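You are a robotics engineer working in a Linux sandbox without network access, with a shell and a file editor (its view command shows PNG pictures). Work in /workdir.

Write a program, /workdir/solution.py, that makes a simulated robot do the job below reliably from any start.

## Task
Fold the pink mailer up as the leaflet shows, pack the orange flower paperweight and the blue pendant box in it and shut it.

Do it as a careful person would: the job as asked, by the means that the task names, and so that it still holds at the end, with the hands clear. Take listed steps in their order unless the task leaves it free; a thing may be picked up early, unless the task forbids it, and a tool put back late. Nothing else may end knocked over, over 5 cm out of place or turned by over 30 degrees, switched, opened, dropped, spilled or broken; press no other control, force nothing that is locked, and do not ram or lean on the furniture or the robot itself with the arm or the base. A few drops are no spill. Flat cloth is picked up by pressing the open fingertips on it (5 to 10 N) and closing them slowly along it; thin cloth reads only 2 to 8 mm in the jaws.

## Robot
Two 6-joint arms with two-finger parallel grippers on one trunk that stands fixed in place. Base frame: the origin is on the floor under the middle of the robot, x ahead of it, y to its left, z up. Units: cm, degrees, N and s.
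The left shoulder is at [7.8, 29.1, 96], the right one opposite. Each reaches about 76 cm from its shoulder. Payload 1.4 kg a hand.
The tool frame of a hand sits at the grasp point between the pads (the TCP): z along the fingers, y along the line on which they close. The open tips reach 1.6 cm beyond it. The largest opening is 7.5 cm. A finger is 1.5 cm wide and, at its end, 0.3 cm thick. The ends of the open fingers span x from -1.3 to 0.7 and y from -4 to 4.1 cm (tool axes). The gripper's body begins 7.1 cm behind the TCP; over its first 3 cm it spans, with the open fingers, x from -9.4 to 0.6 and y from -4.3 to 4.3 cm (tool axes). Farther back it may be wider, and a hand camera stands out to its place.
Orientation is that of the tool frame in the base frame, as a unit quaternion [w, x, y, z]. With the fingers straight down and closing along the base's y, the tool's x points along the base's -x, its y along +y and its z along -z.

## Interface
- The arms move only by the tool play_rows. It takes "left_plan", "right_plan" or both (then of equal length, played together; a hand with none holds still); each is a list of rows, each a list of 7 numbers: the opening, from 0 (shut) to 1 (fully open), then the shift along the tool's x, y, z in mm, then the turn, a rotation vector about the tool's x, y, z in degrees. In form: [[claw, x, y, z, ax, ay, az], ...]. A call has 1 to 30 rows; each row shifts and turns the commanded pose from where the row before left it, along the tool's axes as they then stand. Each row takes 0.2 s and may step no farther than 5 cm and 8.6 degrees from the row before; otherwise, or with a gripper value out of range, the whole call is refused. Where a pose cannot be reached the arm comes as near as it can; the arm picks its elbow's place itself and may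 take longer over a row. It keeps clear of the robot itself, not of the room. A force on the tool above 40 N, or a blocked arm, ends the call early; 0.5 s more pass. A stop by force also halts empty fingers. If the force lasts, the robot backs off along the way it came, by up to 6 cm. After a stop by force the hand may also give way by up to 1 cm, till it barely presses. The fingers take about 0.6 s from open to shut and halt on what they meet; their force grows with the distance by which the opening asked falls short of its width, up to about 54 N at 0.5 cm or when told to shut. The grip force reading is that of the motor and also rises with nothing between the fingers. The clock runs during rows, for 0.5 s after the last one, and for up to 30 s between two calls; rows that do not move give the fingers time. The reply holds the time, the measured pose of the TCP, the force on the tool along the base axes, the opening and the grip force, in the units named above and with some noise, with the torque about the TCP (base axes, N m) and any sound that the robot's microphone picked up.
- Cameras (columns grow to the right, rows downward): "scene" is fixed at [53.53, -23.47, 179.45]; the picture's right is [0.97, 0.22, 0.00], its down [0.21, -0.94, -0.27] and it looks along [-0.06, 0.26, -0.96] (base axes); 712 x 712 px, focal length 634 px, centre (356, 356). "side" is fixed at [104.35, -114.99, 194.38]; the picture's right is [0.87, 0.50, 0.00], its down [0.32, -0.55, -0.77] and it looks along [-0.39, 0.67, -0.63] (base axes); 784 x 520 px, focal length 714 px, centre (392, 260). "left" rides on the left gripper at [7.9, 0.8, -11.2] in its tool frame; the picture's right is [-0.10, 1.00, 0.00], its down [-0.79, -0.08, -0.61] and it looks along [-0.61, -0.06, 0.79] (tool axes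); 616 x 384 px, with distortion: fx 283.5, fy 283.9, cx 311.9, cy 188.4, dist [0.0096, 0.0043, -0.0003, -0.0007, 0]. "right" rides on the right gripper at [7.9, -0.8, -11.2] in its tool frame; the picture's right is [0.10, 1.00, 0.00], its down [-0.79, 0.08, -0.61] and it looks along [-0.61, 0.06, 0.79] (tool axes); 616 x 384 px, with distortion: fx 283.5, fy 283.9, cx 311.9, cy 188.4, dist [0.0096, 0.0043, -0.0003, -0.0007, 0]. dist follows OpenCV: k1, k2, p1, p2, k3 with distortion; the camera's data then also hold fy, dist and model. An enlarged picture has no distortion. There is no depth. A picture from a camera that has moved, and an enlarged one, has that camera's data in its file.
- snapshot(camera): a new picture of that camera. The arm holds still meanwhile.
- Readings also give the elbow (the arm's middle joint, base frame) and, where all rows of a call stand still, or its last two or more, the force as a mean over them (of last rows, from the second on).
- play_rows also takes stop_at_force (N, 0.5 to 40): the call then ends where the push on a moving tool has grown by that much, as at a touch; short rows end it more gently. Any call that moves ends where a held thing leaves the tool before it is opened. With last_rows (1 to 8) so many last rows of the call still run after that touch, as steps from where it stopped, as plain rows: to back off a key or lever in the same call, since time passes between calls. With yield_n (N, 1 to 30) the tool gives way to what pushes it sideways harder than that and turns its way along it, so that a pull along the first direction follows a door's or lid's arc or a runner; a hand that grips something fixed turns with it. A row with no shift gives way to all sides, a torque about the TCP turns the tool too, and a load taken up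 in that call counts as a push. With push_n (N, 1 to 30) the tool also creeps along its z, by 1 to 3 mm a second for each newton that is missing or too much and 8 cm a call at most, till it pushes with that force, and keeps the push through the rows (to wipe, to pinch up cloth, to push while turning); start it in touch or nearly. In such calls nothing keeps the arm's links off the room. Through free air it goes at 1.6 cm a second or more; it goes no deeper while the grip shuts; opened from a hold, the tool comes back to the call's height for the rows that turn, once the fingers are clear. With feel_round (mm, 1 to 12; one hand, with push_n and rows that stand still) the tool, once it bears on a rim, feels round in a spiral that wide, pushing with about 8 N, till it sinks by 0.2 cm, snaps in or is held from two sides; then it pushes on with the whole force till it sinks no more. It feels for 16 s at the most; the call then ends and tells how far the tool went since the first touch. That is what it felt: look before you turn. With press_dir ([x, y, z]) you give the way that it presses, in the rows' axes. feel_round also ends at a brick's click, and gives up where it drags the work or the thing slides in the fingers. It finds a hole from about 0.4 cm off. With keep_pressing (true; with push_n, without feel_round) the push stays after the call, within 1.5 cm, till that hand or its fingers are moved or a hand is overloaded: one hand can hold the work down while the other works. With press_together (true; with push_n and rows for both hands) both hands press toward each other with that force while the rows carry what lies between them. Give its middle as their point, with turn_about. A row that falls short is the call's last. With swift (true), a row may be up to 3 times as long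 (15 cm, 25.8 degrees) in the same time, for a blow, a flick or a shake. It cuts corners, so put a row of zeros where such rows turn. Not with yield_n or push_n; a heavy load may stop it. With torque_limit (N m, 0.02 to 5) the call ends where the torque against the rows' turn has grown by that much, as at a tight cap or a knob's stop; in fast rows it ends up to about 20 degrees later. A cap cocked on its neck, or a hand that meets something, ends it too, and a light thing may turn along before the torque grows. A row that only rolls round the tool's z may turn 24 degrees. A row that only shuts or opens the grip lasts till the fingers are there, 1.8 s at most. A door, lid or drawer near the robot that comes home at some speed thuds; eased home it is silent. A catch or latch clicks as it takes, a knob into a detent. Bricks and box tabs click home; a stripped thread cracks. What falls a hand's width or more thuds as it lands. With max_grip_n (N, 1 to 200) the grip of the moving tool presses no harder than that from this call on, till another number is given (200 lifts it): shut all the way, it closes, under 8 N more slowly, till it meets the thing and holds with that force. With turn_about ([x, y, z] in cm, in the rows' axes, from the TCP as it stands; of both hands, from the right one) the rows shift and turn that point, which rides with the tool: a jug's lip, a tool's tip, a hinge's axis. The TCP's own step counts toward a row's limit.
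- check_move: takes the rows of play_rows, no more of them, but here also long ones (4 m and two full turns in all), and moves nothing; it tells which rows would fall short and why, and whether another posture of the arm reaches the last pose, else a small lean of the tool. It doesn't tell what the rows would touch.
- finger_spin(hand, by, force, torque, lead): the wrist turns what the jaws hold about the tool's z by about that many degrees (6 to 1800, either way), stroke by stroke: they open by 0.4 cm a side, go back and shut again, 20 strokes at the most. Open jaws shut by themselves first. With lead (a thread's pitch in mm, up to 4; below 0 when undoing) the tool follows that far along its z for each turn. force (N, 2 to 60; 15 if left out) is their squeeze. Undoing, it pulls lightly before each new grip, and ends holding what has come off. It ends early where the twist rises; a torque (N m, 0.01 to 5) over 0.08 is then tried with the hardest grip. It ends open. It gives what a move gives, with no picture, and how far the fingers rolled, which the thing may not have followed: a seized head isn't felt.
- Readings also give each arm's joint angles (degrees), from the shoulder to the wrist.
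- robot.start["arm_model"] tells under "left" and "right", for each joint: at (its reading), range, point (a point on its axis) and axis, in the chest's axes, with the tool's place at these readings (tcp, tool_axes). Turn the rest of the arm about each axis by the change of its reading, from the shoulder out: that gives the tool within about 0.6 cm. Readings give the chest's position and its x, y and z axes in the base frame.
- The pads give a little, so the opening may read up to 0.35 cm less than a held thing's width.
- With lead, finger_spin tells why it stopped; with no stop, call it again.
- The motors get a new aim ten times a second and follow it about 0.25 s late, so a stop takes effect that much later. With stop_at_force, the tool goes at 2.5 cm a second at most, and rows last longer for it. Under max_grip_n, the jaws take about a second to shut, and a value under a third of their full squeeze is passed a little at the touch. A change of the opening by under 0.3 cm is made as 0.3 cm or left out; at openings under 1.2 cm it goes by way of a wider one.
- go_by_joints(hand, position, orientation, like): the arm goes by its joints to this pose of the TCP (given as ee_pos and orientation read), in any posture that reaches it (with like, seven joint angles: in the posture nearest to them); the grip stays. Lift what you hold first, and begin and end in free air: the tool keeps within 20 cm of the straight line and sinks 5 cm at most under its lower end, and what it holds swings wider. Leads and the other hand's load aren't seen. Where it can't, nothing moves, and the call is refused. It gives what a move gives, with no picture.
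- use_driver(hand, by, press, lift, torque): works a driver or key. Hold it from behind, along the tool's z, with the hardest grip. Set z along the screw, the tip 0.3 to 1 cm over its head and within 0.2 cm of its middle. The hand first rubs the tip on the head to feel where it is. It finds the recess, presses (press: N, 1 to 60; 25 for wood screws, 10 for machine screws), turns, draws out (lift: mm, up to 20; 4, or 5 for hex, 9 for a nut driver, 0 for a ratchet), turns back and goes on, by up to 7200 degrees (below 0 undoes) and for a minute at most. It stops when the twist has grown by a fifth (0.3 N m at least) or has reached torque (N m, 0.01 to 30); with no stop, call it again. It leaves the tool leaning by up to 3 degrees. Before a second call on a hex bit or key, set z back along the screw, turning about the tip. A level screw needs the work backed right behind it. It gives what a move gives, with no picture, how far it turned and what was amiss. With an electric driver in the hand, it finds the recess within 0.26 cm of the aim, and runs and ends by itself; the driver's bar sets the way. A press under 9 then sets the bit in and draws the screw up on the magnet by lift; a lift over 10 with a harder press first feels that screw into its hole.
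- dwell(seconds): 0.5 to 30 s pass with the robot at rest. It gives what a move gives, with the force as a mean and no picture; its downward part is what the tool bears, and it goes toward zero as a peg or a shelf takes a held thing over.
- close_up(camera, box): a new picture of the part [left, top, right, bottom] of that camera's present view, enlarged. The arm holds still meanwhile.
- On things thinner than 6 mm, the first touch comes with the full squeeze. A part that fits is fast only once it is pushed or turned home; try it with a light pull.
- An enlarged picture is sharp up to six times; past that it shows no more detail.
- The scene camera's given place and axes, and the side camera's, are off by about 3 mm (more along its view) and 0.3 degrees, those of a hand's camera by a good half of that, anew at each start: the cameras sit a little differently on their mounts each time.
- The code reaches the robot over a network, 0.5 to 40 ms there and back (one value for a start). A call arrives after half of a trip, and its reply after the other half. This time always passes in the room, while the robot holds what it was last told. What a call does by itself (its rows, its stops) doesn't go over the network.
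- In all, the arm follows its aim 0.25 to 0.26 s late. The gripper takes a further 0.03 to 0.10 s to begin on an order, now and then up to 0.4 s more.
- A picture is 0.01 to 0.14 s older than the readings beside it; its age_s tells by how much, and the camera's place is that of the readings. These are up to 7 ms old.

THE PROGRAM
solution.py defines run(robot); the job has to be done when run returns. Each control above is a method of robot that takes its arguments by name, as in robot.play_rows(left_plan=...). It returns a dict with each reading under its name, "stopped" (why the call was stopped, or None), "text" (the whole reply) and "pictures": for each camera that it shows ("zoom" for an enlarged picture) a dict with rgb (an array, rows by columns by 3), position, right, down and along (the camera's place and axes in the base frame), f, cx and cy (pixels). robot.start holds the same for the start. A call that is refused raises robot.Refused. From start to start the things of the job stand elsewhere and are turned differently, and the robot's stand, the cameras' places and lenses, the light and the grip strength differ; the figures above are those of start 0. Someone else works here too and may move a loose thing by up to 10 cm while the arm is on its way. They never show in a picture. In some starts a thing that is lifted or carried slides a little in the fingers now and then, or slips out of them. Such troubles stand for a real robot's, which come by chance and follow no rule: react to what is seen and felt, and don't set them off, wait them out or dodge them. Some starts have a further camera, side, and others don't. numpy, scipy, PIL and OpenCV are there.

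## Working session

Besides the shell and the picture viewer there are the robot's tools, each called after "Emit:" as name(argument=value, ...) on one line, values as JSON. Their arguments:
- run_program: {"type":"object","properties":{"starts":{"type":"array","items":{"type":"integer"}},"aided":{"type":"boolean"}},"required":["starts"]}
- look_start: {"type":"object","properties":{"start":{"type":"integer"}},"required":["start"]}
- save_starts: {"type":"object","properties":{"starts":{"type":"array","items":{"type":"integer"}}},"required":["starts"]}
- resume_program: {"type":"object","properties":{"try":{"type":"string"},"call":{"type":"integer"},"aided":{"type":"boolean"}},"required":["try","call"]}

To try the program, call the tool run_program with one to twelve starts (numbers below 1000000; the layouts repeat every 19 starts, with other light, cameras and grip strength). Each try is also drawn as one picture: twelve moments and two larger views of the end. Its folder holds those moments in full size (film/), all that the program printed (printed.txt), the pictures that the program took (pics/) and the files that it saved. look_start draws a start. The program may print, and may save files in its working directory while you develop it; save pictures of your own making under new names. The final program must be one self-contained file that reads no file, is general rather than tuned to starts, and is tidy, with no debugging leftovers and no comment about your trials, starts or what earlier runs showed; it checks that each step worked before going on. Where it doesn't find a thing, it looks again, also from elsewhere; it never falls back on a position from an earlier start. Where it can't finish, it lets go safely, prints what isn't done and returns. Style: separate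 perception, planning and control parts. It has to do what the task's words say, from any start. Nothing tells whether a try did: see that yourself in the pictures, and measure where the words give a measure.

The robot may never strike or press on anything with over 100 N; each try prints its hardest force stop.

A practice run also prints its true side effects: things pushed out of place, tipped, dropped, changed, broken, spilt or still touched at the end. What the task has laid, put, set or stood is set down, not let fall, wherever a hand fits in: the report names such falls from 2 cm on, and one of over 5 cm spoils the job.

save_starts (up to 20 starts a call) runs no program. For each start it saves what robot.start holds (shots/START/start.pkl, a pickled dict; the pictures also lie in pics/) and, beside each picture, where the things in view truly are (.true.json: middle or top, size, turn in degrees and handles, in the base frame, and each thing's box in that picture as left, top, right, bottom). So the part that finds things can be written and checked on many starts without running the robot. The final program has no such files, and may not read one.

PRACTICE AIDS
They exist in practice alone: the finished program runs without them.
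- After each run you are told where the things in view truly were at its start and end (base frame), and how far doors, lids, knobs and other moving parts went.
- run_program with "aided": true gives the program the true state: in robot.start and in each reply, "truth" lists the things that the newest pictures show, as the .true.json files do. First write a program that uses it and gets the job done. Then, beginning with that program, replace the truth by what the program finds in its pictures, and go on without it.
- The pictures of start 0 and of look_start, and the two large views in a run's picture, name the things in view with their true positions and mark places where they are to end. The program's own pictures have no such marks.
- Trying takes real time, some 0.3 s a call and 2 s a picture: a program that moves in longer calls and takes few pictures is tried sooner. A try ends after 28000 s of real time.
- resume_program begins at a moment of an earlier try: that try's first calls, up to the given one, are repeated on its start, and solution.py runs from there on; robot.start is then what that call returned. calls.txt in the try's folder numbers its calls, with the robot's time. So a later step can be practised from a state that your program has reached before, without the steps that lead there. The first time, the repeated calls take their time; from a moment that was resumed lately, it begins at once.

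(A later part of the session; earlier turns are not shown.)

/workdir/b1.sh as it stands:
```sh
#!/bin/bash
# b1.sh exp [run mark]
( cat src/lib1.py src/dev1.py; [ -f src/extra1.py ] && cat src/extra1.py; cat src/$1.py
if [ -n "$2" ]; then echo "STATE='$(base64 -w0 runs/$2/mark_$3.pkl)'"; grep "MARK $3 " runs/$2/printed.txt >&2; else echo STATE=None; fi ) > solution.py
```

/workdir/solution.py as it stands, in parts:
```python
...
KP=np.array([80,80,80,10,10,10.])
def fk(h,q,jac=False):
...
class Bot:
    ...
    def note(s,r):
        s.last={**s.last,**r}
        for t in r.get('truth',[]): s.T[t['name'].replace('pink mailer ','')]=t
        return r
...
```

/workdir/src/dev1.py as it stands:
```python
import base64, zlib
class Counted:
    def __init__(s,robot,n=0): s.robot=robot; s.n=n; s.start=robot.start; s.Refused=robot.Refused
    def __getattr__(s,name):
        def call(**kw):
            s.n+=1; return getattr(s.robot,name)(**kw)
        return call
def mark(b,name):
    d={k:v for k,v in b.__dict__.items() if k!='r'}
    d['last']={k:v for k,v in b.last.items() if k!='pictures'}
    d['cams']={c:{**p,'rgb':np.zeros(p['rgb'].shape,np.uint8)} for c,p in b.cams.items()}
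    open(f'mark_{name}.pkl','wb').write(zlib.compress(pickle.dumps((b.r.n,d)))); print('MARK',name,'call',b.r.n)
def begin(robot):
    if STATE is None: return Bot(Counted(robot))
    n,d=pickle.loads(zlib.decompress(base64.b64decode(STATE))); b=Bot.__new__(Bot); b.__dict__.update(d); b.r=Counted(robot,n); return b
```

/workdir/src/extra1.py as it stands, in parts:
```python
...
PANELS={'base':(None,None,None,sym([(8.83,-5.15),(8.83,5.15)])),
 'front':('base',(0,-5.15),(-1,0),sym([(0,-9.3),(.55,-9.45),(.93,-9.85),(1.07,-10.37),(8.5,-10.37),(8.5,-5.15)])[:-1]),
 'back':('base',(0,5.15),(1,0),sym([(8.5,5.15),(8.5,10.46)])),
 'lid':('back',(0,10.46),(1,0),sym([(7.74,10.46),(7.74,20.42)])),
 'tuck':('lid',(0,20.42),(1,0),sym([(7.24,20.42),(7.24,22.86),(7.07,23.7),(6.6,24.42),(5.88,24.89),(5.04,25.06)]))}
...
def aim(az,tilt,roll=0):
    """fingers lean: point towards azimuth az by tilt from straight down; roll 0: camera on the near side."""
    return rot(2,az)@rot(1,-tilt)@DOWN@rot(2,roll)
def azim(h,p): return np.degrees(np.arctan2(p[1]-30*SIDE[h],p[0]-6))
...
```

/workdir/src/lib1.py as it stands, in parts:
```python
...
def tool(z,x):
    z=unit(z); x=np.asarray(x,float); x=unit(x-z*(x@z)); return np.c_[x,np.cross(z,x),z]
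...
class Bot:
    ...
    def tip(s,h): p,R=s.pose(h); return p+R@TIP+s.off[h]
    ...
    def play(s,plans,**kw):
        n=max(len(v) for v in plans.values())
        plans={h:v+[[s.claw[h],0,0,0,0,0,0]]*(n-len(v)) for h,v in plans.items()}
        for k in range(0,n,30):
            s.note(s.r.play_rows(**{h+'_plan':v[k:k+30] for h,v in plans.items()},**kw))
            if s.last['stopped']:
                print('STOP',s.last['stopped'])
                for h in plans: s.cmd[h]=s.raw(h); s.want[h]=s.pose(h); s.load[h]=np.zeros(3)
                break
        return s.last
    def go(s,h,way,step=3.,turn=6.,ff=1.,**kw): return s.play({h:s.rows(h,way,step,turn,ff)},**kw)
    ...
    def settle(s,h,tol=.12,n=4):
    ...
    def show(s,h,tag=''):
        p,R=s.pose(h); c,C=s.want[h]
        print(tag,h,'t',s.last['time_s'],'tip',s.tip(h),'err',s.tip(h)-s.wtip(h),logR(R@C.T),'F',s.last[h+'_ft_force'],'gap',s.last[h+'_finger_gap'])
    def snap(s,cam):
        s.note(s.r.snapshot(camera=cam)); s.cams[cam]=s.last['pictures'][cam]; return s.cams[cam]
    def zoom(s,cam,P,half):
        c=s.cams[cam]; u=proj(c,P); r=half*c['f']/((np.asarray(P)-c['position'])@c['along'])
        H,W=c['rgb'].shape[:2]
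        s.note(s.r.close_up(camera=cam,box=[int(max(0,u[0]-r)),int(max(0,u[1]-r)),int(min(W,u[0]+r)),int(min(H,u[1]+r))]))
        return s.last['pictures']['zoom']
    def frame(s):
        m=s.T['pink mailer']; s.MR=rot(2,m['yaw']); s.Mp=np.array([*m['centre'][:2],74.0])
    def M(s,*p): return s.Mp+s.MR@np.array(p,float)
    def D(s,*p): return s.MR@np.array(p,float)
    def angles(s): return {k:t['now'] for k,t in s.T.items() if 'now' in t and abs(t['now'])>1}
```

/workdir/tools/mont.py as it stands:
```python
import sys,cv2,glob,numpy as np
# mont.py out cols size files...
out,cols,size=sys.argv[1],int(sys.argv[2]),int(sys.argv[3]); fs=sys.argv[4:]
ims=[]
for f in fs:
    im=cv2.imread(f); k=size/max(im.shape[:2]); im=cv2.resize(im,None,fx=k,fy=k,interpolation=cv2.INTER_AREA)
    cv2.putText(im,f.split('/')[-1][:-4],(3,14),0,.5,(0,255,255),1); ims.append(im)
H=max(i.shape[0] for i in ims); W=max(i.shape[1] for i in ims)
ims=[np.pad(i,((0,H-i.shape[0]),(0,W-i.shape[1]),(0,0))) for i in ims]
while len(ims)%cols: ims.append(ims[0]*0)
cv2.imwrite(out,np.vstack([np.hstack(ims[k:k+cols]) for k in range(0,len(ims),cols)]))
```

```bash
cd /workdir; head -12 runs/008_start8/printed.txt | cut -c1-200; sed -n 25,33p runs/008_start8/calls.txt; python3 tools/mont.py pics/m.png 3 560 runs/008_start8/film/07* runs/008_start8/film/09* $(ls runs/008_start8/pics/*zoom.png | head -1)
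```

```text
left [-0.06  0.39 -0.08  0.77 -0.02  0.93] 240 0.45095971159143566 [-0.37 -0.01  0.3   0.06  0.68  0.57]
left [-0.29  0.05 -0.13  0.85  0.33  0.65] 164 0.06262105483052151 [ 0.57 -0.13  0.29  0.34  1.03  1.  ]
left [ 0.05  0.55 -0.1   0.75  0.09  0.94] 140 0.011033183799266853 [-0.57  0.15  0.13  0.22  0.62  0.27]
[-0.1  -0.01  0.29  0.16  0.75  0.57] 0.2600049309370914
right [-0.23  1.03 -0.05  3.28 -0.36  1.95] 237 0.4228951292105424 [ 0.4  -1.23  2.2  -3.85 -1.85 -1.26]
right [-0.63  1.24  0.31  2.6  -0.71  2.64] 157 0.013056760605237031 [ 0.91 -1.22  2.1  -3.46 -1.52 -1.2 ]
right [-0.54  0.81  0.43  2.76 -1.21  2.91] 169 0.0472493195563326 [ 0.55 -1.34  2.49 -4.02 -1.75 -1.73]
[ 0.66 -1.28  2.29 -3.8  -1.64 -1.39] 0.17758396917363967
MARK cal call 15
 right t 32.1 tip [35.18  9.96 74.58] err [0.19 0.15 0.28] [ 0.39 -0.43  0.03] F [-1.9, -4.7, 8.4] gap 0.0
5 right t 33.4 tip [35.17  9.89 74.57] err [0.18 0.08 0.27] [ 0.31 -0.35  0.15] F [3.0, 1.5, 7.6] gap 0.0
   dq [ 0.41  3.04  1.91  3.48 -0.61 -0.33] tau/N [-0.    0.46  0.27  0.07 -0.    0.  ] [0.06, 0.06, 0.0]
25 37.4 s play_rows
26 38.9 s play_rows
27 41.6 s play_rows
28 42.4 s play_rows
29 43.1 s play_rows
30 43.8 s play_rows
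31 44.5 s play_rows
32 46.0 s play_rows
33 47.5 s play_rows
```

View /workdir/pics/m.png

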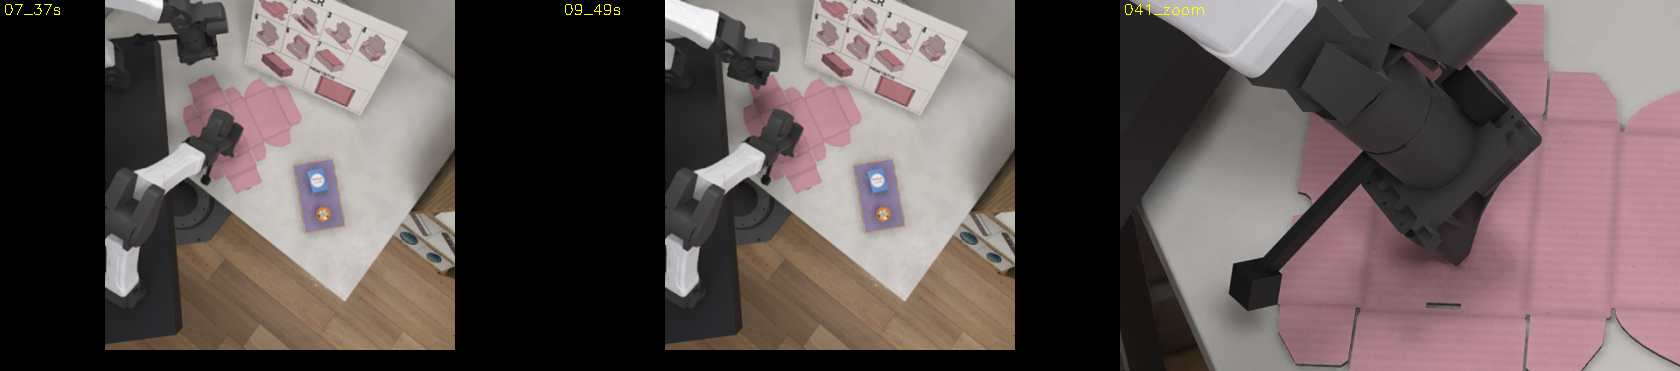

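```bash
cd /workdir; python3 - <<'E'
s=open('src/lib1.py').read()
s=s.replace("""            if s.last['stopped']:
""","""            ex=[l for l in s.last['text'].split('\\n') if not l.startswith(('left_','right_','chest','time_s','left joints','right joints'))]
            if ex: print('TEXT',ex)
            if s.last['stopped']:
""").replace("print('STOP',s.last['stopped'])\n                ","")
open('src/lib1.py','w').write(s)
E
cat > src/e5.py <<'E'
def run(robot):
    b=begin(robot); b.frame()
    h='right'; P=b.M(3,1,.3); R=aim(azim(h,P),35)
    b.go(h,[(P+[0,0,2],R)]); b.go(h,[(P,R),(P,R,0,[0,0,-12])],step=.5); b.show(h)
    h='left'; R=tool(b.D(.3,0,-1),b.D(0,-1,0)); v=7.3
    b.go(h,[(b.M(-15,v,4),R),(b.M(-15,v,1),R)]); b.settle(h); b.go(h,[(b.M(-15,v,0),R,0,[0,0,-2])],step=.3); b.show(h)
    mark(b,'pre')
    def look(tag):
        b.show(h,tag); b.zoom('scene',b.M(-10,5,2),10); print('     ',b.angles(),b.T['pink mailer']['centre'],b.T['pink mailer']['yaw'])
    b.go(h,[(b.M(-12.8,v,0),R)],step=.4); look('touch'); b.snap(h)
    b.go(h,[(b.M(-12.4,v,.3),R,0,[0,0,0]),(b.M(-12.1,v,1.2),R)],step=.3); look('lift'); b.snap(h)
    for a in (30,60,90):
        b.go(h,[(b.M(-8.5-3.5*np.cos(np.radians(a))-.4*np.sin(np.radians(a)),v,3.5*np.sin(np.radians(a))),R)],step=.5); look(a)
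    b.snap(h)
    b.go(h,[(b.M(-14,v,4),R)],step=1); look('back'); b.snap(h)
    mark(b,'front')
E
./b1.sh e5 008_start8 cal
```

```text
MARK cal call 15
```

Emit:
resume_program(try="008_start8", call=15, aided=true)

```text
start 8: the program ran to its end; ended at 45 s after 24 calls; force stops 0; side effects: pm box is still touched; picture: runs/009_start8/film.png
truly, at the start (base frame, cm): pink mailer middle [32.8, 13.3, 74.1], turned -72.0 degrees; orange flower paperweight middle [60.9, -16.5, 76.2], turned 2.0 degrees; pink mailer inside top [33.2, 13.5, 74.3], turned -72.0 degrees; blue pendant box middle [60.5, -6.0, 76.1], turned 7.0 degrees; pink mailer back wall middle [40.3, 15.7, 74.1], turned to -0.0 degrees (shut 90.0, open 0.0); pink mailer left back ear middle [36.9, 25.9, 74.1], turned to 0.0 degrees (shut 90.0, open 0.0); pink mailer left outer wall middle [29.4, 24.3, 74.1], turned to -0.0 degrees (shut 90.0, open 0.0); pink mailer left wall top middle [28.5, 27.1, 74.1], turned to -0.0 degrees (shut 90.0, open 0.0); pink mailer front wall middle [25.4, 11.0, 74.1], turned to 0.0 degrees (shut 90.0, open 0.0); pink mailer left front ear middle [22.3, 21.3, 74.1], turned to -0.0 degrees (shut 90.0, open 0.0); pink mailer left inner wall middle [27.6, 29.9, 74.1], turned to -0.0 degrees (shut 90.0, open 0.0); pink mailer left lid wing middle [44.7, 27.2, 74.1], turned to 0.0 degrees (shut 90.0, open 0.0); pink mailer lid middle [47.6, 18.0, 74.1], turned to -0.0 degrees (shut 90.0, open 0.0); pink mailer right back ear middle [43.4, 5.4, 74.1], turned to 0.0 degrees (shut 90.0, open 0.0); pink mailer right outer wall middle [36.3, 2.4, 74.1], turned to -0.0 degrees (shut 90.0, open 0.0); pink mailer right lid wing middle [50.5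, 8.8, 74.1], turned to 0.0 degrees (shut 90.0, open 0.0)
truly, at the end (base frame, cm): pink mailer middle [32.9, 13.4, 74.1], turned -72.0 degrees; orange flower paperweight middle [60.9, -16.5, 76.2], turned 2.0 degrees; pink mailer inside top [33.2, 13.5, 74.3], turned -72.0 degrees; blue pendant box middle [60.5, -6.0, 76.1], turned 7.0 degrees; pink mailer left back ear middle [36.9, 25.9, 74.2], turned to 1.0 degrees (shut 90.0, open 0.0); pink mailer right outer wall middle [36.3, 2.4, 74.2], turned to 0.0 degrees (shut 90.0, open 0.0); pink mailer left wall top middle [28.5, 27.2, 74.2], turned to -0.0 degrees (shut 90.0, open 0.0); pink mailer back wall middle [40.3, 15.7, 74.1], turned to 0.0 degrees (shut 90.0, open 0.0); pink mailer front wall middle [25.4, 11.0, 74.2], turned to 0.0 degrees (shut 90.0, open 0.0); pink mailer left outer wall middle [29.4, 24.3, 74.2], turned to 0.0 degrees (shut 90.0, open 0.0); pink mailer left inner wall middle [27.6, 29.9, 74.2], turned to -0.0 degrees (shut 90.0, open 0.0); pink mailer right back ear middle [43.4, 5.5, 74.2], turned to 0.0 degrees (shut 90.0, open 0.0); pink mailer right front ear middle [28.8, 0.8, 74.2], turned to 0.0 degrees (shut 90.0, open 0.0); pink mailer right wall top middle [37.2, -0.4, 74.2], turned to -0.0 degrees (shut 90.0, open 0.0); pink mailer left lid wing middle [44.8, 27.2, 74.2], turned to 0.0 degrees (shut 90.0, open 0.0); pink mailer right inner wall middle [38.1, -3.2, 74.2], turned to -0.0 degrees (shut 90.0, open 0.0)
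truly, parts that move: pink mailer back wall turns from 90 (shut) to 0 (open) degrees: -0 at the start, -0 to -0 on the way, 0 at the end; pink mailer left back ear turns from 90 (shut) to 0 (open) degrees: 0 at the start, 0 to 1.1 on the way, 1 at the end; pink mailer left outer wall turns from 90 (shut) to 0 (open) degrees: -0 at the start, -0 to -0 on the way, 0 at the end; pink mailer left wall top turns from 90 (shut) to 0 (open) degrees: -0 at the start, -0 to -0 on the way, -0 at the end; pink mailer front wall turns from 90 (shut) to 0 (open) degrees: 0 at the start, 0 to 0 on the way, 0 at the end; pink mailer left front ear turns from 90 (shut) to 0 (open) degrees: -0 at the start, -0 to -0 on the way, -0 at the end; pink mailer left inner wall turns from 90 (shut) to 0 (open) degrees: -0 at the start, -0 to -0 on the way, -0 at the end; pink mailer left lid wing turns from 90 (shut) to 0 (open) degrees: 0 at the start, 0 to 0 on the way, 0 at the end
 right t 30.0 tip [34.74 10.2  74.5 ] err [ 0.06 -0.55  0.2 ] [-0.7  -0.07 -0.33] F [-0.7, -1.7, 18.1] gap 0.0
 left t 35.9 tip [34.74 30.04 73.78] err [-0.36  0.21 -0.22] [ 0.48  0.4  -0.42] F [1.3, 2.6, 7.2] gap 0.0
MARK pre call 23
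touch left t 37.6 tip [35.36 29.01 73.82] err [-0.43  1.28 -0.18] [3.18 1.25 0.44] F [-3.2, 2.8, 3.6] gap 0.0
      {} [32.9, 13.4, 74.1] -72.0
lift left t 39.4 tip [36.04 27.54 74.96] err [ 0.04  0.48 -0.24] [1.37 0.21 0.21] F [-0.1, 0.9, -4.7] gap 0.0
      {'left back ear': 1.1} [32.9, 13.4, 74.1] -72.0
30 left t 40.4 tip [36.17 27.32 75.48] err [ 0.06  0.6  -0.27] [1.37 0.22 0.32] F [-0.5, -0.2, -3.6] gap 0.0
      {'left back ear': 1.1} [32.9, 13.4, 74.1] -72.0
60 left t 41.7 tip [36.45 26.04 76.84] err [-0.02  0.41 -0.19] [1.3  0.05 0.23] F [-0.9, 0.8, -3.8] gap 0.0
      {'left back ear': 1.1} [32.9, 13.4, 74.1] -72.0
90 left t 43.1 tip [36.92 24.36 77.25] err [-0.07  0.34 -0.25] [ 0.94  0.15 -0.01] F [-0.4, 1.1, -3.8] gap 0.0
      {} [32.9, 13.4, 74.1] -72.0
back left t 44.9 tip [35.14 28.83 77.89] err [-0.28 -0.04 -0.11] [0.23 0.53 0.14] F [5.5, 1.1, -2.2] gap 0.0
      {} [32.9, 13.4, 74.1] -72.0
MARK front call 39
```

```bash
cd /workdir; python3 tools/mont.py pics/m.png 3 560 $(ls runs/009_start8/pics/*left.png | grep -v 000 | head -3) $(ls runs/009_start8/pics/*zoom.png | head -3)
```

```text
(no output)
```

View /workdir/pics/m.png

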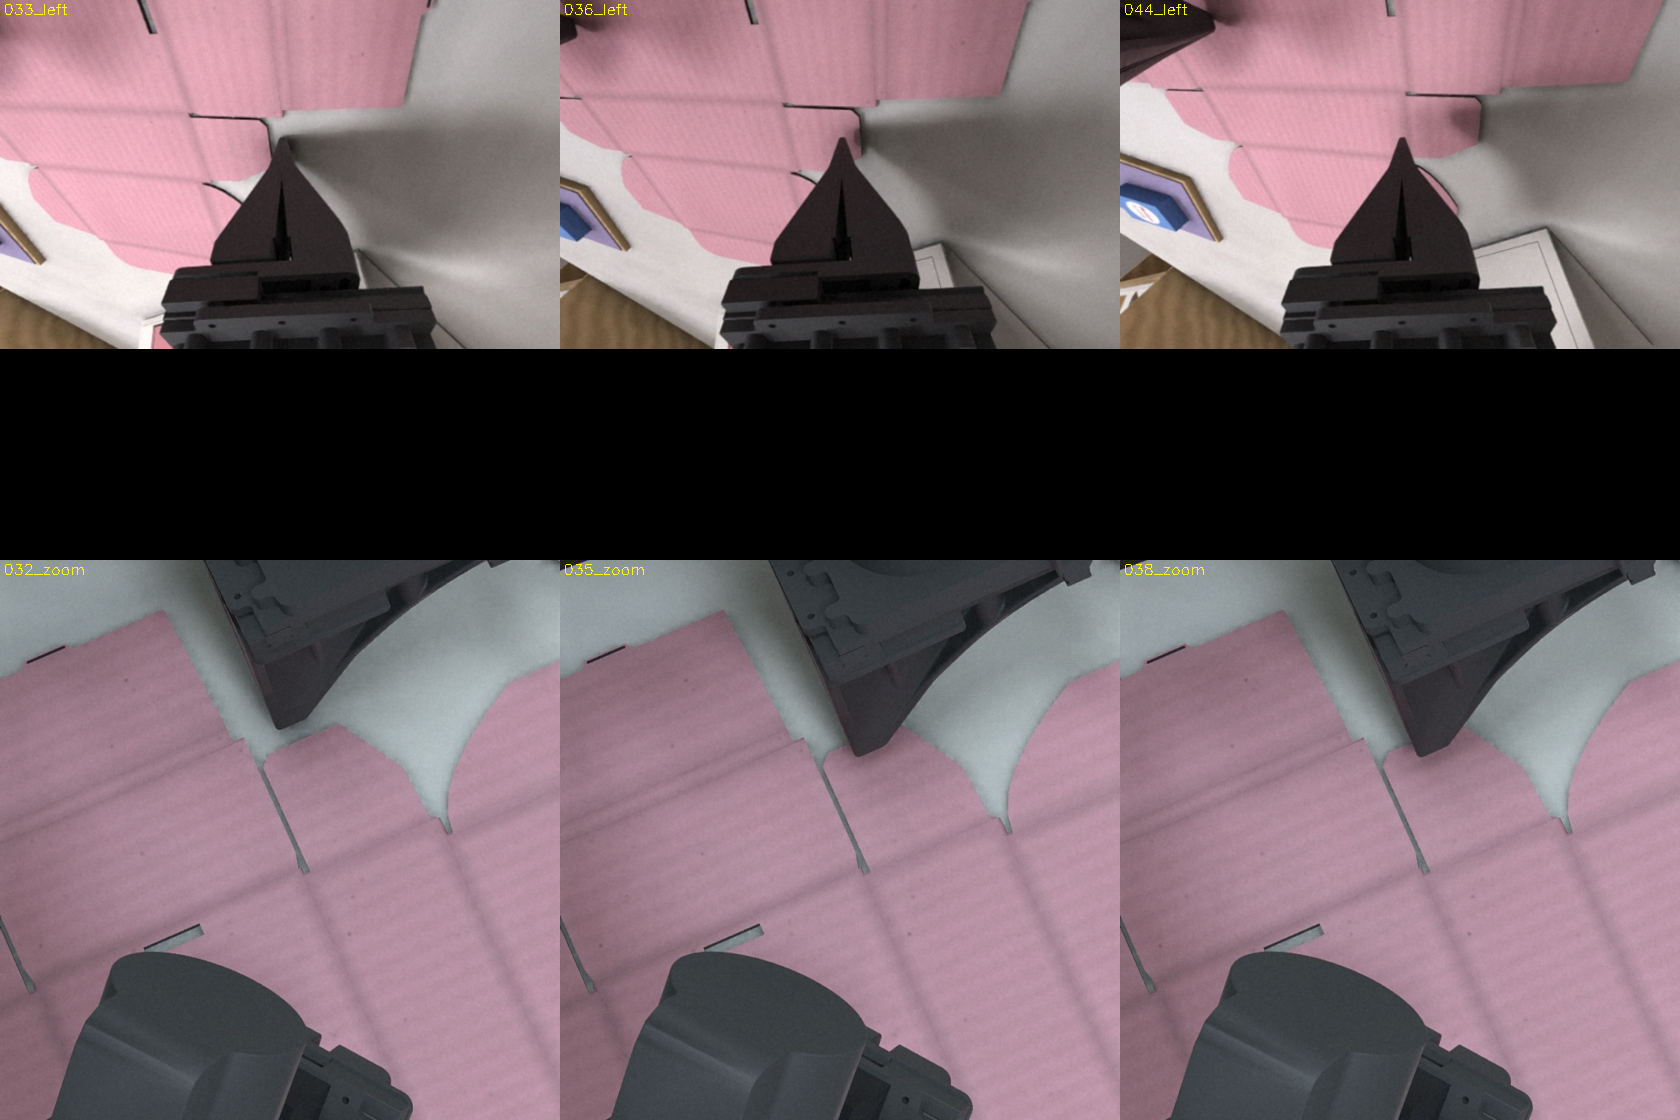

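```bash
cd /workdir; cat > src/e5.py <<'E'
def run(robot):
    b=begin(robot); b.frame()
    h='left'; R=tool(b.D(.3,0,-1),b.D(0,-1,0)); v=7.3
    def look(tag):
        b.zoom('scene',b.M(-10,5,2),10); print(tag,'tip',(b.tip(h)-b.Mp)@b.MR,b.angles(),b.T['pink mailer']['centre'],b.T['pink mailer']['yaw'])
    b.go(h,[(b.M(-13.5,v,0),R,0,[0,0,0]),(b.M(-13.5,v,0),R,0,b.D(5,0,0))],step=.4); look('touch'); b.snap(h)
    for a in (6,12,20,30):
        b.go(h,[(b.M(-8.5-5*np.cos(np.radians(a)),v,5*np.sin(np.radians(a))),R,0,b.D(5*(1-a/40),0,0))],step=.2); look(a)
    b.snap(h)
    for a in (45,60,90):
        b.go(h,[(b.M(-8.5-3.5*np.cos(np.radians(a))-.4*np.sin(np.radians(a)),v,3.5*np.sin(np.radians(a))),R,0,[0,0,0])],step=.5); look(a)
    b.snap(h)
    b.go(h,[(b.M(-14,v,4),R)],step=1); look('back'); b.snap(h)
    mark(b,'front')
E
./b1.sh e5 009_start8 pre
```

```text
MARK pre call 23
```

Emit:
resume_program(try="009_start8", call=23, aided=true)

```text
start 8: the program ran to its end; ended at 48 s after 22 calls; force stops 0; side effects: pm box is still touched; picture: runs/010_start8/film.png
truly, at the start (base frame, cm): pink mailer middle [32.8, 13.3, 74.1], turned -72.0 degrees; orange flower paperweight middle [60.9, -16.5, 76.2], turned 2.0 degrees; pink mailer inside top [33.2, 13.5, 74.3], turned -72.0 degrees; blue pendant box middle [60.5, -6.0, 76.1], turned 7.0 degrees; pink mailer back wall middle [40.3, 15.7, 74.1], turned to -0.0 degrees (shut 90.0, open 0.0); pink mailer left back ear middle [36.9, 25.9, 74.1], turned to 0.0 degrees (shut 90.0, open 0.0); pink mailer left outer wall middle [29.4, 24.3, 74.1], turned to -0.0 degrees (shut 90.0, open 0.0); pink mailer left wall top middle [28.5, 27.1, 74.1], turned to -0.0 degrees (shut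 90.0, open 0.0); pink mailer front wall middle [25.4, 11.0, 74.1], turned to 0.0 degrees (shut 90.0, open 0.0); pink mailer left front ear middle [22.3, 21.3, 74.1], turned to -0.0 degrees (shut 90.0, open 0.0); pink mailer left inner wall middle [27.6, 29.9, 74.1], turned to -0.0 degrees (shut 90.0, open 0.0); pink mailer left lid wing middle [44.7, 27.2, 74.1], turned to 0.0 degrees (shut 90.0, open 0.0); pink mailer lid middle [47.6, 18.0, 74.1], turned to -0.0 degrees (shut 90.0, open 0.0); pink mailer right back ear middle [43.4, 5.4, 74.1], turned to 0.0 degrees (shut 90.0, open 0.0); pink mailer right outer wall middle [36.3, 2.4, 74.1], turned to -0.0 degrees (shut 90.0, open 0.0); pink mailer right lid wing middle [50.5, 8.8, 74.1], turned to 0.0 degrees (shut 90.0, open 0.0)
truly, at the end (base frame, cm): pink mailer middle [32.9, 13.4, 74.1], turned -72.0 degrees; orange flower paperweight middle [60.9, -16.5, 76.2], turned 2.0 degrees; pink mailer inside top [33.2, 13.5, 74.3], turned -72.0 degrees; blue pendant box middle [60.5, -6.0, 76.1], turned 7.0 degrees; pink mailer left back ear middle [36.9, 25.9, 74.2], turned to 0.1 degrees (shut 90.0, open 0.0); pink mailer right outer wall middle [36.3, 2.4, 74.2], turned to 0.0 degrees (shut 90.0, open 0.0); pink mailer left wall top middle [28.5, 27.2, 74.2], turned to -0.0 degrees (shut 90.0, open 0.0); pink mailer back wall middle [40.3, 15.7, 74.1], turned to 0.0 degrees (shut 90.0, open 0.0); pink mailer front wall middle [25.4, 11.0, 74.2], turned to 0.0 degrees (shut 90.0, open 0.0); pink mailer left outer wall middle [29.4, 24.3, 74.1], turned to 0.0 degrees (shut 90.0, open 0.0); pink mailer left inner wall middle [27.6, 29.9, 74.2], turned to -0.0 degrees (shut 90.0, open 0.0); pink mailer right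 back ear middle [43.4, 5.5, 74.2], turned to 0.0 degrees (shut 90.0, open 0.0); pink mailer right front ear middle [28.8, 0.8, 74.2], turned to 0.0 degrees (shut 90.0, open 0.0); pink mailer right wall top middle [37.2, -0.4, 74.2], turned to -0.0 degrees (shut 90.0, open 0.0); pink mailer left lid wing middle [44.8, 27.2, 74.2], turned to 0.0 degrees (shut 90.0, open 0.0); pink mailer right inner wall middle [38.1, -3.2, 74.2], turned to -0.0 degrees (shut 90.0, open 0.0)
truly, parts that move: pink mailer back wall turns from 90 (shut) to 0 (open) degrees: -0 at the start, -0 to -0 on the way, 0 at the end; pink mailer left back ear turns from 90 (shut) to 0 (open) degrees: 0 at the start, 0 to 0.1 on the way, 0.1 at the end; pink mailer left outer wall turns from 90 (shut) to 0 (open) degrees: -0 at the start, -0 to -0 on the way, 0 at the end; pink mailer left wall top turns from 90 (shut) to 0 (open) degrees: -0 at the start, -0 to -0 on the way, -0 at the end; pink mailer front wall turns from 90 (shut) to 0 (open) degrees: 0 at the start, 0 to 0 on the way, 0 at the end; pink mailer left front ear turns from 90 (shut) to 0 (open) degrees: -0 at the start, -0 to -0 on the way, -0 at the end; pink mailer left inner wall turns from 90 (shut) to 0 (open) degrees: -0 at the start, -0 to -0 on the way, -0 at the end; pink mailer left lid wing turns from 90 (shut) to 0 (open) degrees: 0 at the start, 0 to 0 on the way, 0 at the end
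touch tip [-13.42   7.4   -0.02] {} [32.9, 13.4, 74.1] -72.0
6 tip [-12.01   7.58   0.94] {} [32.9, 13.4, 74.1] -72.0
12 tip [-12.05   7.58   1.32] {} [32.9, 13.4, 74.1] -72.0
20 tip [-12.01   7.49   2.05] {} [32.9, 13.4, 74.1] -72.0
30 tip [-12.3    7.38   2.57] {} [32.9, 13.4, 74.1] -72.0
45 tip [-11.37   7.25   2.47] {} [32.9, 13.4, 74.1] -72.0
60 tip [-10.68   7.35   2.94] {} [32.9, 13.4, 74.1] -72.0
90 tip [-9.1   7.28  3.41] {} [32.9, 13.4, 74.1] -72.0
back tip [-14.14   7.11   3.94] {} [32.9, 13.4, 74.1] -72.0
MARK front call 45
```

```bash
cd /workdir; cat > src/e5.py <<'E'
def run(robot):
    b=begin(robot); b.frame()
    h='left'; v=7.3
    b.zoom('scene',b.M(-10,5,2),10)
    def attempt(tilt,gap,F,kind='y'):
        R=tool(b.D(np.tan(np.radians(tilt)),0,-1),b.D(0,-1,0) if kind=='y' else b.D(-1,0,0)); c=gap/7.5
        o=R[:,1]*gap/2*np.sign(R[:,1]@b.D(1,0,0)) if gap else b.D(-.25,0,0)
        P=lambda u,z:b.M(u,v,z)+o
        b.go(h,[(None,None,c,[0,0,0]),(P(-14,2),R),(P(-13.9,.6),R)]); b.settle(h)
        b.go(h,[(P(-13.7,0),R),(P(-13.2,0),R),(P(-13.2,0),R,c,b.D(F,0,-.5))],step=.3)
        out=f'{tilt} {gap} {F}:'
        for a in (0,2,4,7,10,15):
            if a: b.go(h,[(P(-8.5-4.7*np.cos(np.radians(a)),4.7*np.sin(np.radians(a))),R)],step=.2)
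            t=(b.tip(h)-o-b.Mp)@b.MR; out+=f" ({t[0]:.2f} {t[2]:.2f} a={b.T['left back ear']['now']})"
        print(out)
        a=b.T['left back ear']['now']
        if a>5:
            b.snap(h); b.go(h,[(P(-14.5,1),R,c,[0,0,0])]); b.zoom('scene',b.M(-10,5,2),10); print('   rest',b.angles())
            R=tool([0,0,-1],b.D(0,-1,0)); b.go(h,[(b.M(-15,v,4),R,0),(b.M(-12,v,4),R),(b.M(-12,v,.3),R),(None,None,0,[0,0,-3]),(b.M(-12,v,2),R,0,[0,0,0])]); print('   flat',b.angles())
        else: b.go(h,[(P(-14,2),R,c,[0,0,0])])
    for a in [(0,0,2),(8,0,2),(8,0,4),(10,3,2),(10,3,4),(20,3,2),(20,3,4),(35,3,2),(35,3,4),(50,3,3)]: attempt(*a)
E
./b1.sh e5 009_start8 pre
```

```text
MARK pre call 23
```

Emit:
resume_program(try="009_start8", call=23, aided=true)

```text
start 8: the program ran to its end; ended at 149 s after 119 calls; force stops 0; side effects: pm box is still touched; picture: runs/011_start8/film.png
truly, at the start (base frame, cm): pink mailer middle [32.8, 13.3, 74.1], turned -72.0 degrees; orange flower paperweight middle [60.9, -16.5, 76.2], turned 2.0 degrees; pink mailer inside top [33.2, 13.5, 74.3], turned -72.0 degrees; blue pendant box middle [60.5, -6.0, 76.1], turned 7.0 degrees; pink mailer back wall middle [40.3, 15.7, 74.1], turned to -0.0 degrees (shut 90.0, open 0.0); pink mailer left back ear middle [36.9, 25.9, 74.1], turned to 0.0 degrees (shut 90.0, open 0.0); pink mailer left outer wall middle [29.4, 24.3, 74.1], turned to -0.0 degrees (shut 90.0, open 0.0); pink mailer left wall top middle [28.5, 27.1, 74.1], turned to -0.0 degrees (shut 90.0, open 0.0); pink mailer front wall middle [25.4, 11.0, 74.1], turned to 0.0 degrees (shut 90.0, open 0.0); pink mailer left front ear middle [22.3, 21.3, 74.1], turned to -0.0 degrees (shut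 90.0, open 0.0); pink mailer left inner wall middle [27.6, 29.9, 74.1], turned to -0.0 degrees (shut 90.0, open 0.0); pink mailer left lid wing middle [44.7, 27.2, 74.1], turned to 0.0 degrees (shut 90.0, open 0.0); pink mailer lid middle [47.6, 18.0, 74.1], turned to -0.0 degrees (shut 90.0, open 0.0); pink mailer right back ear middle [43.4, 5.4, 74.1], turned to 0.0 degrees (shut 90.0, open 0.0); pink mailer right outer wall middle [36.3, 2.4, 74.1], turned to -0.0 degrees (shut 90.0, open 0.0); pink mailer right lid wing middle [50.5, 8.8, 74.1], turned to 0.0 degrees (shut 90.0, open 0.0)
truly, at the end (base frame, cm): pink mailer middle [32.9, 13.4, 74.1], turned -73.0 degrees; orange flower paperweight middle [60.9, -16.5, 76.2], turned 2.0 degrees; pink mailer inside top [33.3, 13.5, 74.3], turned -73.0 degrees; blue pendant box middle [60.5, -6.0, 76.1], turned 7.0 degrees; pink mailer left back ear middle [37.0, 25.9, 74.2], turned to -0.0 degrees (shut 90.0, open 0.0); pink mailer right outer wall middle [36.4, 2.4, 74.2], turned to 0.0 degrees (shut 90.0, open 0.0); pink mailer left outer wall middle [29.5, 24.4, 74.2], turned to 0.0 degrees (shut 90.0, open 0.0); pink mailer left wall top middle [28.6, 27.2, 74.2], turned to 0.0 degrees (shut 90.0, open 0.0); pink mailer back wall middle [40.4, 15.8, 74.2], turned to 0.0 degrees (shut 90.0, open 0.0); pink mailer front wall middle [25.5, 11.1, 74.2], turned to 0.0 degrees (shut 90.0, open 0.0); pink mailer left lid wing middle [44.8, 27.2, 74.2], turned to 0.0 degrees (shut 90.0, open 0.0); pink mailer left inner wall middle [27.7, 30.0, 74.2], turned to -0.0 degrees (shut 90.0, open 0.0); pink mailer right back ear middle [43.4, 5.5, 74.2], turned to 0.0 degrees (shut 90.0, open 0.0); pink mailer right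 front ear middle [28.8, 0.9, 74.2], turned to 0.0 degrees (shut 90.0, open 0.0); pink mailer right wall top middle [37.3, -0.4, 74.2], turned to -0.0 degrees (shut 90.0, open 0.0); pink mailer right inner wall middle [38.1, -3.2, 74.2], turned to -0.0 degrees (shut 90.0, open 0.0)
truly, parts that move: pink mailer back wall turns from 90 (shut) to 0 (open) degrees: -0 at the start, -0 to -0 on the way, 0 at the end; pink mailer left back ear turns from 90 (shut) to 0 (open) degrees: 0 at the start, 0 to 9.2 on the way, -0 at the end; pink mailer left outer wall turns from 90 (shut) to 0 (open) degrees: -0 at the start, -0 to -0 on the way, 0 at the end; pink mailer left wall top turns from 90 (shut) to 0 (open) degrees: -0 at the start, -0 to -0 on the way, 0 at the end; pink mailer front wall turns from 90 (shut) to 0 (open) degrees: 0 at the start, 0 to 0 on the way, 0 at the end; pink mailer left front ear turns from 90 (shut) to 0 (open) degrees: -0 at the start, -0 to -0 on the way, -0 at the end; pink mailer left inner wall turns from 90 (shut) to 0 (open) degrees: -0 at the start, -0 to -0 on the way, -0 at the end; pink mailer left lid wing turns from 90 (shut) to 0 (open) degrees: 0 at the start, 0 to 0 on the way, 0 at the end
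0 0 2: (-13.18 -0.12 a=-0.0) (-13.18 -0.05 a=0.0) (-13.17 0.08 a=1.3) (-13.18 0.31 a=4.1) (-13.12 0.58 a=2.6) (-12.14 1.22 a=0.5)
8 0 2: (-13.20 0.02 a=0.5) (-13.18 0.07 a=0.3) (-12.76 0.32 a=0.2) (-12.39 0.62 a=0.2) (-12.32 0.90 a=0.2) (-12.34 1.21 a=0.2)
8 0 4: (-13.18 -0.09 a=-0.0) (-13.16 -0.02 a=0.4) (-13.12 0.17 a=2.1) (-13.12 0.46 a=5.8) (-12.07 1.00 a=0.3) (-11.78 1.27 a=0.3)
10 3 2: (-12.99 0.15 a=-0.0) (-12.59 0.29 a=-0.0) (-12.49 0.38 a=-0.0) (-12.41 0.66 a=-0.0) (-12.35 0.90 a=-0.0) (-12.34 1.16 a=-0.0)
10 3 4: (-13.21 -0.05 a=0.0) (-13.22 0.02 a=0.1) (-13.20 0.17 a=0.9) (-11.97 0.78 a=0.6) (-11.84 0.97 a=0.6) (-11.61 1.34 a=0.6)
20 3 2: (-13.30 0.11 a=0.6) (-13.12 0.23 a=-0.0) (-12.89 0.41 a=-0.0) (-12.90 0.64 a=-0.0) (-12.87 0.79 a=-0.0) (-12.70 1.17 a=-0.0)
20 3 4: (-13.25 -0.10 a=-0.0) (-13.22 -0.03 a=0.0) (-13.24 0.19 a=2.2) (-13.22 0.40 a=5.2) (-13.15 0.68 a=8.2) (-11.79 1.63 a=-0.0)
35 3 2: (-13.37 -0.08 a=-0.0) (-13.36 -0.03 a=0.0) (-13.38 -0.02 a=0.0) (-13.35 0.02 a=0.0) (-13.03 0.47 a=-0.0) (-12.94 0.85 a=-0.0)
35 3 4: (-13.29 -0.06 a=0.1) (-13.29 0.03 a=0.1) (-13.29 0.18 a=0.8) (-12.15 0.83 a=-0.0) (-12.14 1.03 a=-0.0) (-12.12 1.48 a=-0.0)
50 3 3: (-13.38 0.07 a=-0.0) (-13.33 0.16 a=-0.0) (-13.31 0.26 a=0.8) (-13.29 0.48 a=3.3) (-13.27 0.52 a=4.1) (-13.20 0.96 a=9.2)
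   rest {}
   flat {}
```

```bash
cd /workdir; cat > src/e5.py <<'E'
def run(robot):
    b=begin(robot); b.frame()
    h='left'; v=7.3
    b.zoom('scene',b.M(-10,5,2),10)
    def attempt(tilt,gap,F,da,amax=40):
        R=tool(b.D(np.tan(np.radians(tilt)),0,-1),b.D(0,-1,0)); c=gap/7.5
        o=R[:,1]*gap/2*np.sign(R[:,1]@b.D(1,0,0)) if gap else b.D(-.25,0,0)
        P=lambda u,z:b.M(u,v,z)+o
        b.go(h,[(None,None,c,[0,0,0]),(P(-14,2),R),(P(-13.9,.6),R)]); b.settle(h,n=2)
        b.go(h,[(P(-13.8,0),R),(P(-13.8,0),R,c,[0,0,-1.5]),(P(-13.2,0),R),(P(-13.2,0),R,c,b.D(F,0,-1.5))],step=.3)
        out=f'{tilt} {gap} {F} {da}:'
        def st():
            t=(b.tip(h)-o-b.Mp)@b.MR; return f" ({t[0]:.2f} {t[2]:.2f} a={b.T['left back ear']['now']})"
        out+=st()
        b.go(h,[(P(-8.5-4.7*np.cos(a),4.7*np.sin(a)),R,c,b.D(F*np.cos(a),0,-F*np.sin(a))) for a in np.radians(np.arange(da,amax+1,da))]); out+=st()
        a=b.T['left back ear']['now']
        if a>5:
            b.go(h,[(P(-14.5,3),R,c,[0,0,0]),(P(-15,1),R)]); out+=st()
            R=tool([0,0,-1],b.D(0,-1,0)); b.go(h,[(b.M(-15,v,4),R,0),(b.M(-12,v,4),R),(b.M(-12,v,.3),R),(None,None,0,[0,0,-3]),(b.M(-12,v,2),R,0,[0,0,0])]); out+=st()
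        else: b.go(h,[(P(-14,2),R,c,[0,0,0])])
        print(out,b.angles())
    for a in [(20,3,7,4),(35,3,7,4),(50,3,7,4),(0,0,7,4),(8,0,7,4),(20,3,5,2),(50,3,5,2),(20,3,5,8),(50,3,5,8),(0,0,5,2)]: attempt(*a)
E
./b1.sh e5 009_start8 pre
```

```text
MARK pre call 23
```

Emit:
resume_program(try="009_start8", call=23, aided=true)

```text
start 8: the program ran to its end; ended at 158 s after 71 calls; force stops 0; side effects: pm box is still touched; picture: runs/012_start8/film.png
truly, at the start (base frame, cm): pink mailer middle [32.8, 13.3, 74.1], turned -72.0 degrees; orange flower paperweight middle [60.9, -16.5, 76.2], turned 2.0 degrees; pink mailer inside top [33.2, 13.5, 74.3], turned -72.0 degrees; blue pendant box middle [60.5, -6.0, 76.1], turned 7.0 degrees; pink mailer back wall middle [40.3, 15.7, 74.1], turned to -0.0 degrees (shut 90.0, open 0.0); pink mailer left back ear middle [36.9, 25.9, 74.1], turned to 0.0 degrees (shut 90.0, open 0.0); pink mailer left outer wall middle [29.4, 24.3, 74.1], turned to -0.0 degrees (shut 90.0, open 0.0); pink mailer left wall top middle [28.5, 27.1, 74.1], turned to -0.0 degrees (shut 90.0, open 0.0); pink mailer front wall middle [25.4, 11.0, 74.1], turned to 0.0 degrees (shut 90.0, open 0.0); pink mailer left front ear middle [22.3, 21.3, 74.1], turned to -0.0 degrees (shut 90.0, open 0.0); pink mailer left inner wall middle [27.6, 29.9, 74.1], turned to -0.0 degrees (shut 90.0, open 0.0); pink mailer left lid wing middle [44.7, 27.2, 74.1], turned to 0.0 degrees (shut 90.0, open 0.0); pink mailer lid middle [47.6, 18.0, 74.1], turned to -0.0 degrees (shut 90.0, open 0.0); pink mailer right back ear middle [43.4, 5.4, 74.1], turned to 0.0 degrees (shut 90.0, open 0.0); pink mailer right outer wall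 middle [36.3, 2.4, 74.1], turned to -0.0 degrees (shut 90.0, open 0.0); pink mailer right lid wing middle [50.5, 8.8, 74.1], turned to 0.0 degrees (shut 90.0, open 0.0)
truly, at the end (base frame, cm): pink mailer middle [33.0, 13.3, 74.1], turned -73.0 degrees; orange flower paperweight middle [60.9, -16.5, 76.2], turned 2.0 degrees; pink mailer inside top [33.4, 13.5, 74.3], turned -73.0 degrees; blue pendant box middle [60.5, -6.0, 76.1], turned 7.0 degrees; pink mailer left back ear middle [37.2, 25.8, 74.6], turned to 12.5 degrees (shut 90.0, open 0.0); pink mailer left outer wall middle [29.6, 24.3, 74.2], turned to 0.0 degrees (shut 90.0, open 0.0); pink mailer right outer wall middle [36.4, 2.4, 74.2], turned to 0.0 degrees (shut 90.0, open 0.0); pink mailer left wall top middle [28.8, 27.2, 74.2], turned to -0.0 degrees (shut 90.0, open 0.0); pink mailer back wall middle [40.5, 15.6, 74.1], turned to -0.0 degrees (shut 90.0, open 0.0); pink mailer front wall middle [25.6, 11.1, 74.2], turned to 0.0 degrees (shut 90.0, open 0.0); pink mailer left inner wall middle [27.9, 30.0, 74.2], turned to -0.0 degrees (shut 90.0, open 0.0); pink mailer left lid wing middle [45.0, 27.1, 74.2], turned to 0.0 degrees (shut 90.0, open 0.0); pink mailer right back ear middle [43.5, 5.3, 74.2], turned to 0.0 degrees (shut 90.0, open 0.0); pink mailer right front ear middle [28.8, 0.9, 74.2], turned to 0.0 degrees (shut 90.0, open 0.0); pink mailer right wall top middle [37.2, -0.5, 74.2], turned to -0.0 degrees (shut 90.0, open 0.0); pink mailer right inner wall middle [38.1, -3.3, 74.2], turned to -0.0 degrees (shut 90.0, open 0.0)
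truly, parts that move: pink mailer back wall turns from 90 (shut) to 0 (open) degrees: -0 at the start, -0 to -0 on the way, -0 at the end; pink mailer left back ear turns from 90 (shut) to 0 (open) degrees: 0 at the start, 0 to 53 on the way, 12.5 at the end; pink mailer left outer wall turns from 90 (shut) to 0 (open) degrees: -0 at the start, -0 to -0 on the way, 0 at the end; pink mailer left wall top turns from 90 (shut) to 0 (open) degrees: -0 at the start, -0 to -0 on the way, -0 at the end; pink mailer front wall turns from 90 (shut) to 0 (open) degrees: 0 at the start, 0 to 0 on the way, 0 at the end; pink mailer left front ear turns from 90 (shut) to 0 (open) degrees: -0 at the start, -0 to -0 on the way, -0 at the end; pink mailer left inner wall turns from 90 (shut) to 0 (open) degrees: -0 at the start, -0 to -0 on the way, -0 at the end; pink mailer left lid wing turns from 90 (shut) to 0 (open) degrees: 0 at the start, 0 to 0 on the way, 0 at the end
20 3 7 4: (-13.13 -0.09 a=0.0) (-12.18 2.60 a=33.9) (-15.07 1.08 a=11.4) (-13.34 1.24 a=9.2) {'left back ear': 9.2}
35 3 7 4: (-12.35 0.28 a=17.0) (-11.13 2.72 a=49.0) (-14.62 1.51 a=20.9) (-13.11 0.67 a=11.3) {'left back ear': 11.3}
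50 3 7 4: (-12.14 0.33 a=16.7) (-11.54 2.42 a=41.7) (-14.85 1.07 a=16.8) (-12.73 0.86 a=11.5) {'left back ear': 11.5}
0 0 7 4: (-12.97 -0.03 a=11.4) (-11.51 2.70 a=49.0) (-15.04 1.29 a=21.0) (-11.54 1.76 a=12.3) {'left back ear': 12.3}
8 0 7 4: (-12.92 -0.17 a=12.1) (-11.44 2.58 a=49.7) (-14.75 0.94 a=20.9) (-11.94 1.92 a=12.7) {'left back ear': 12.7}
20 3 5 2: (-12.46 0.10 a=18.8) (-11.13 2.74 a=51.4) (-14.62 1.10 a=22.8) (-13.46 1.21 a=11.9) {'left back ear': 11.9}
50 3 5 2: (-12.46 0.21 a=13.1) (-11.61 2.66 a=43.8) (-14.84 0.97 a=18.0) (-12.75 0.64 a=12.3) {'left back ear': 12.3}
20 3 5 8: (-12.51 0.03 a=17.7) (-11.12 2.83 a=52.0) (-14.47 1.11 a=22.1) (-13.38 1.30 a=13.7) {'left back ear': 13.7}
50 3 5 8: (-12.41 0.09 a=13.7) (-11.58 2.63 a=43.6) (-14.96 0.91 a=19.4) (-12.99 0.63 a=12.2) {'left back ear': 12.2}
0 0 5 2: (-13.07 -0.15 a=12.3) (-11.38 2.73 a=53.0) (-14.78 0.82 a=23.2) (-11.29 1.34 a=12.5) {'left back ear': 12.5}
```

```bash
cd /workdir
cat > src/e5.py <<'E'
def run(robot):
    b=begin(robot); b.frame()
    h='left'; v=7.3
    b.zoom('scene',b.M(-10,5,2),10)
    A=lambda:b.T['left back ear']['now']
    def lift(tilt,gap,F,da,amax=40):
        R=tool(b.D(np.tan(np.radians(tilt)),0,-1),b.D(0,-1,0)); c=gap/7.5
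        o=R[:,1]*gap/2*np.sign(R[:,1]@b.D(1,0,0)) if gap else b.D(-.25,0,0)
        P=lambda u,z:b.M(u,v,z)+o
        b.go(h,[(None,None,c,[0,0,0]),(P(-14,2),R),(P(-13.9,.6),R)]); b.settle(h,n=2)
        b.go(h,[(P(-13.8,0),R),(P(-13.8,0),R,c,[0,0,-1.5]),(P(-13.2,0),R),(P(-13.2,0),R,c,b.D(F,0,-1.5))],step=.3)
        b.go(h,[(P(-8.5-4.7*np.cos(a),4.7*np.sin(a)),R,c,b.D(F*np.cos(a),0,-F*np.sin(a))) for a in np.radians(np.arange(da,amax+1,da))]); print(A())
        b.go(h,[(P(-14.5,3),R,c,[0,0,0]),(P(-15,1),R)]); print(A())
    lift(20,3,7,4)
    R=tool(b.D(.3,0,-1),b.D(0,-1,0))
    def arc(a,r=3.3): a=np.radians(a); return (b.M(-8.5-r*np.cos(a)-.4*np.sin(a),v,max(0.1,.15+r*np.sin(a)-.4*np.cos(a))),R,0)
    b.go(h,[(b.M(-15,v,1),R,0),(b.M(-14,v,.1),R,0),(b.M(-12.5,v,.1),R,0)],step=.5)
    for amax,hold in ((90,0),(90,10),(120,0),(150,0),(175,0),(175,10)):
        b.go(h,[arc(a) for a in range(20,amax+1,5)]+[(None,None)]*2); out=f'{amax}: {A()}'
        if hold: b.note(robot.dwell(seconds=hold)); b.r.n+=1; out+=f' held {A()}'
        b.show(h)
        b.go(h,[arc(a) for a in range(amax,19,-10)]); out+=f' rest {A()}'
        b.note(b.r.dwell(seconds=4)); out+=f' later {A()}'; print(out,b.angles())
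    b.note(b.r.dwell(seconds=20)); print(A())
E
./b1.sh e5 009_start8 pre
```

```text
MARK pre call 23
```

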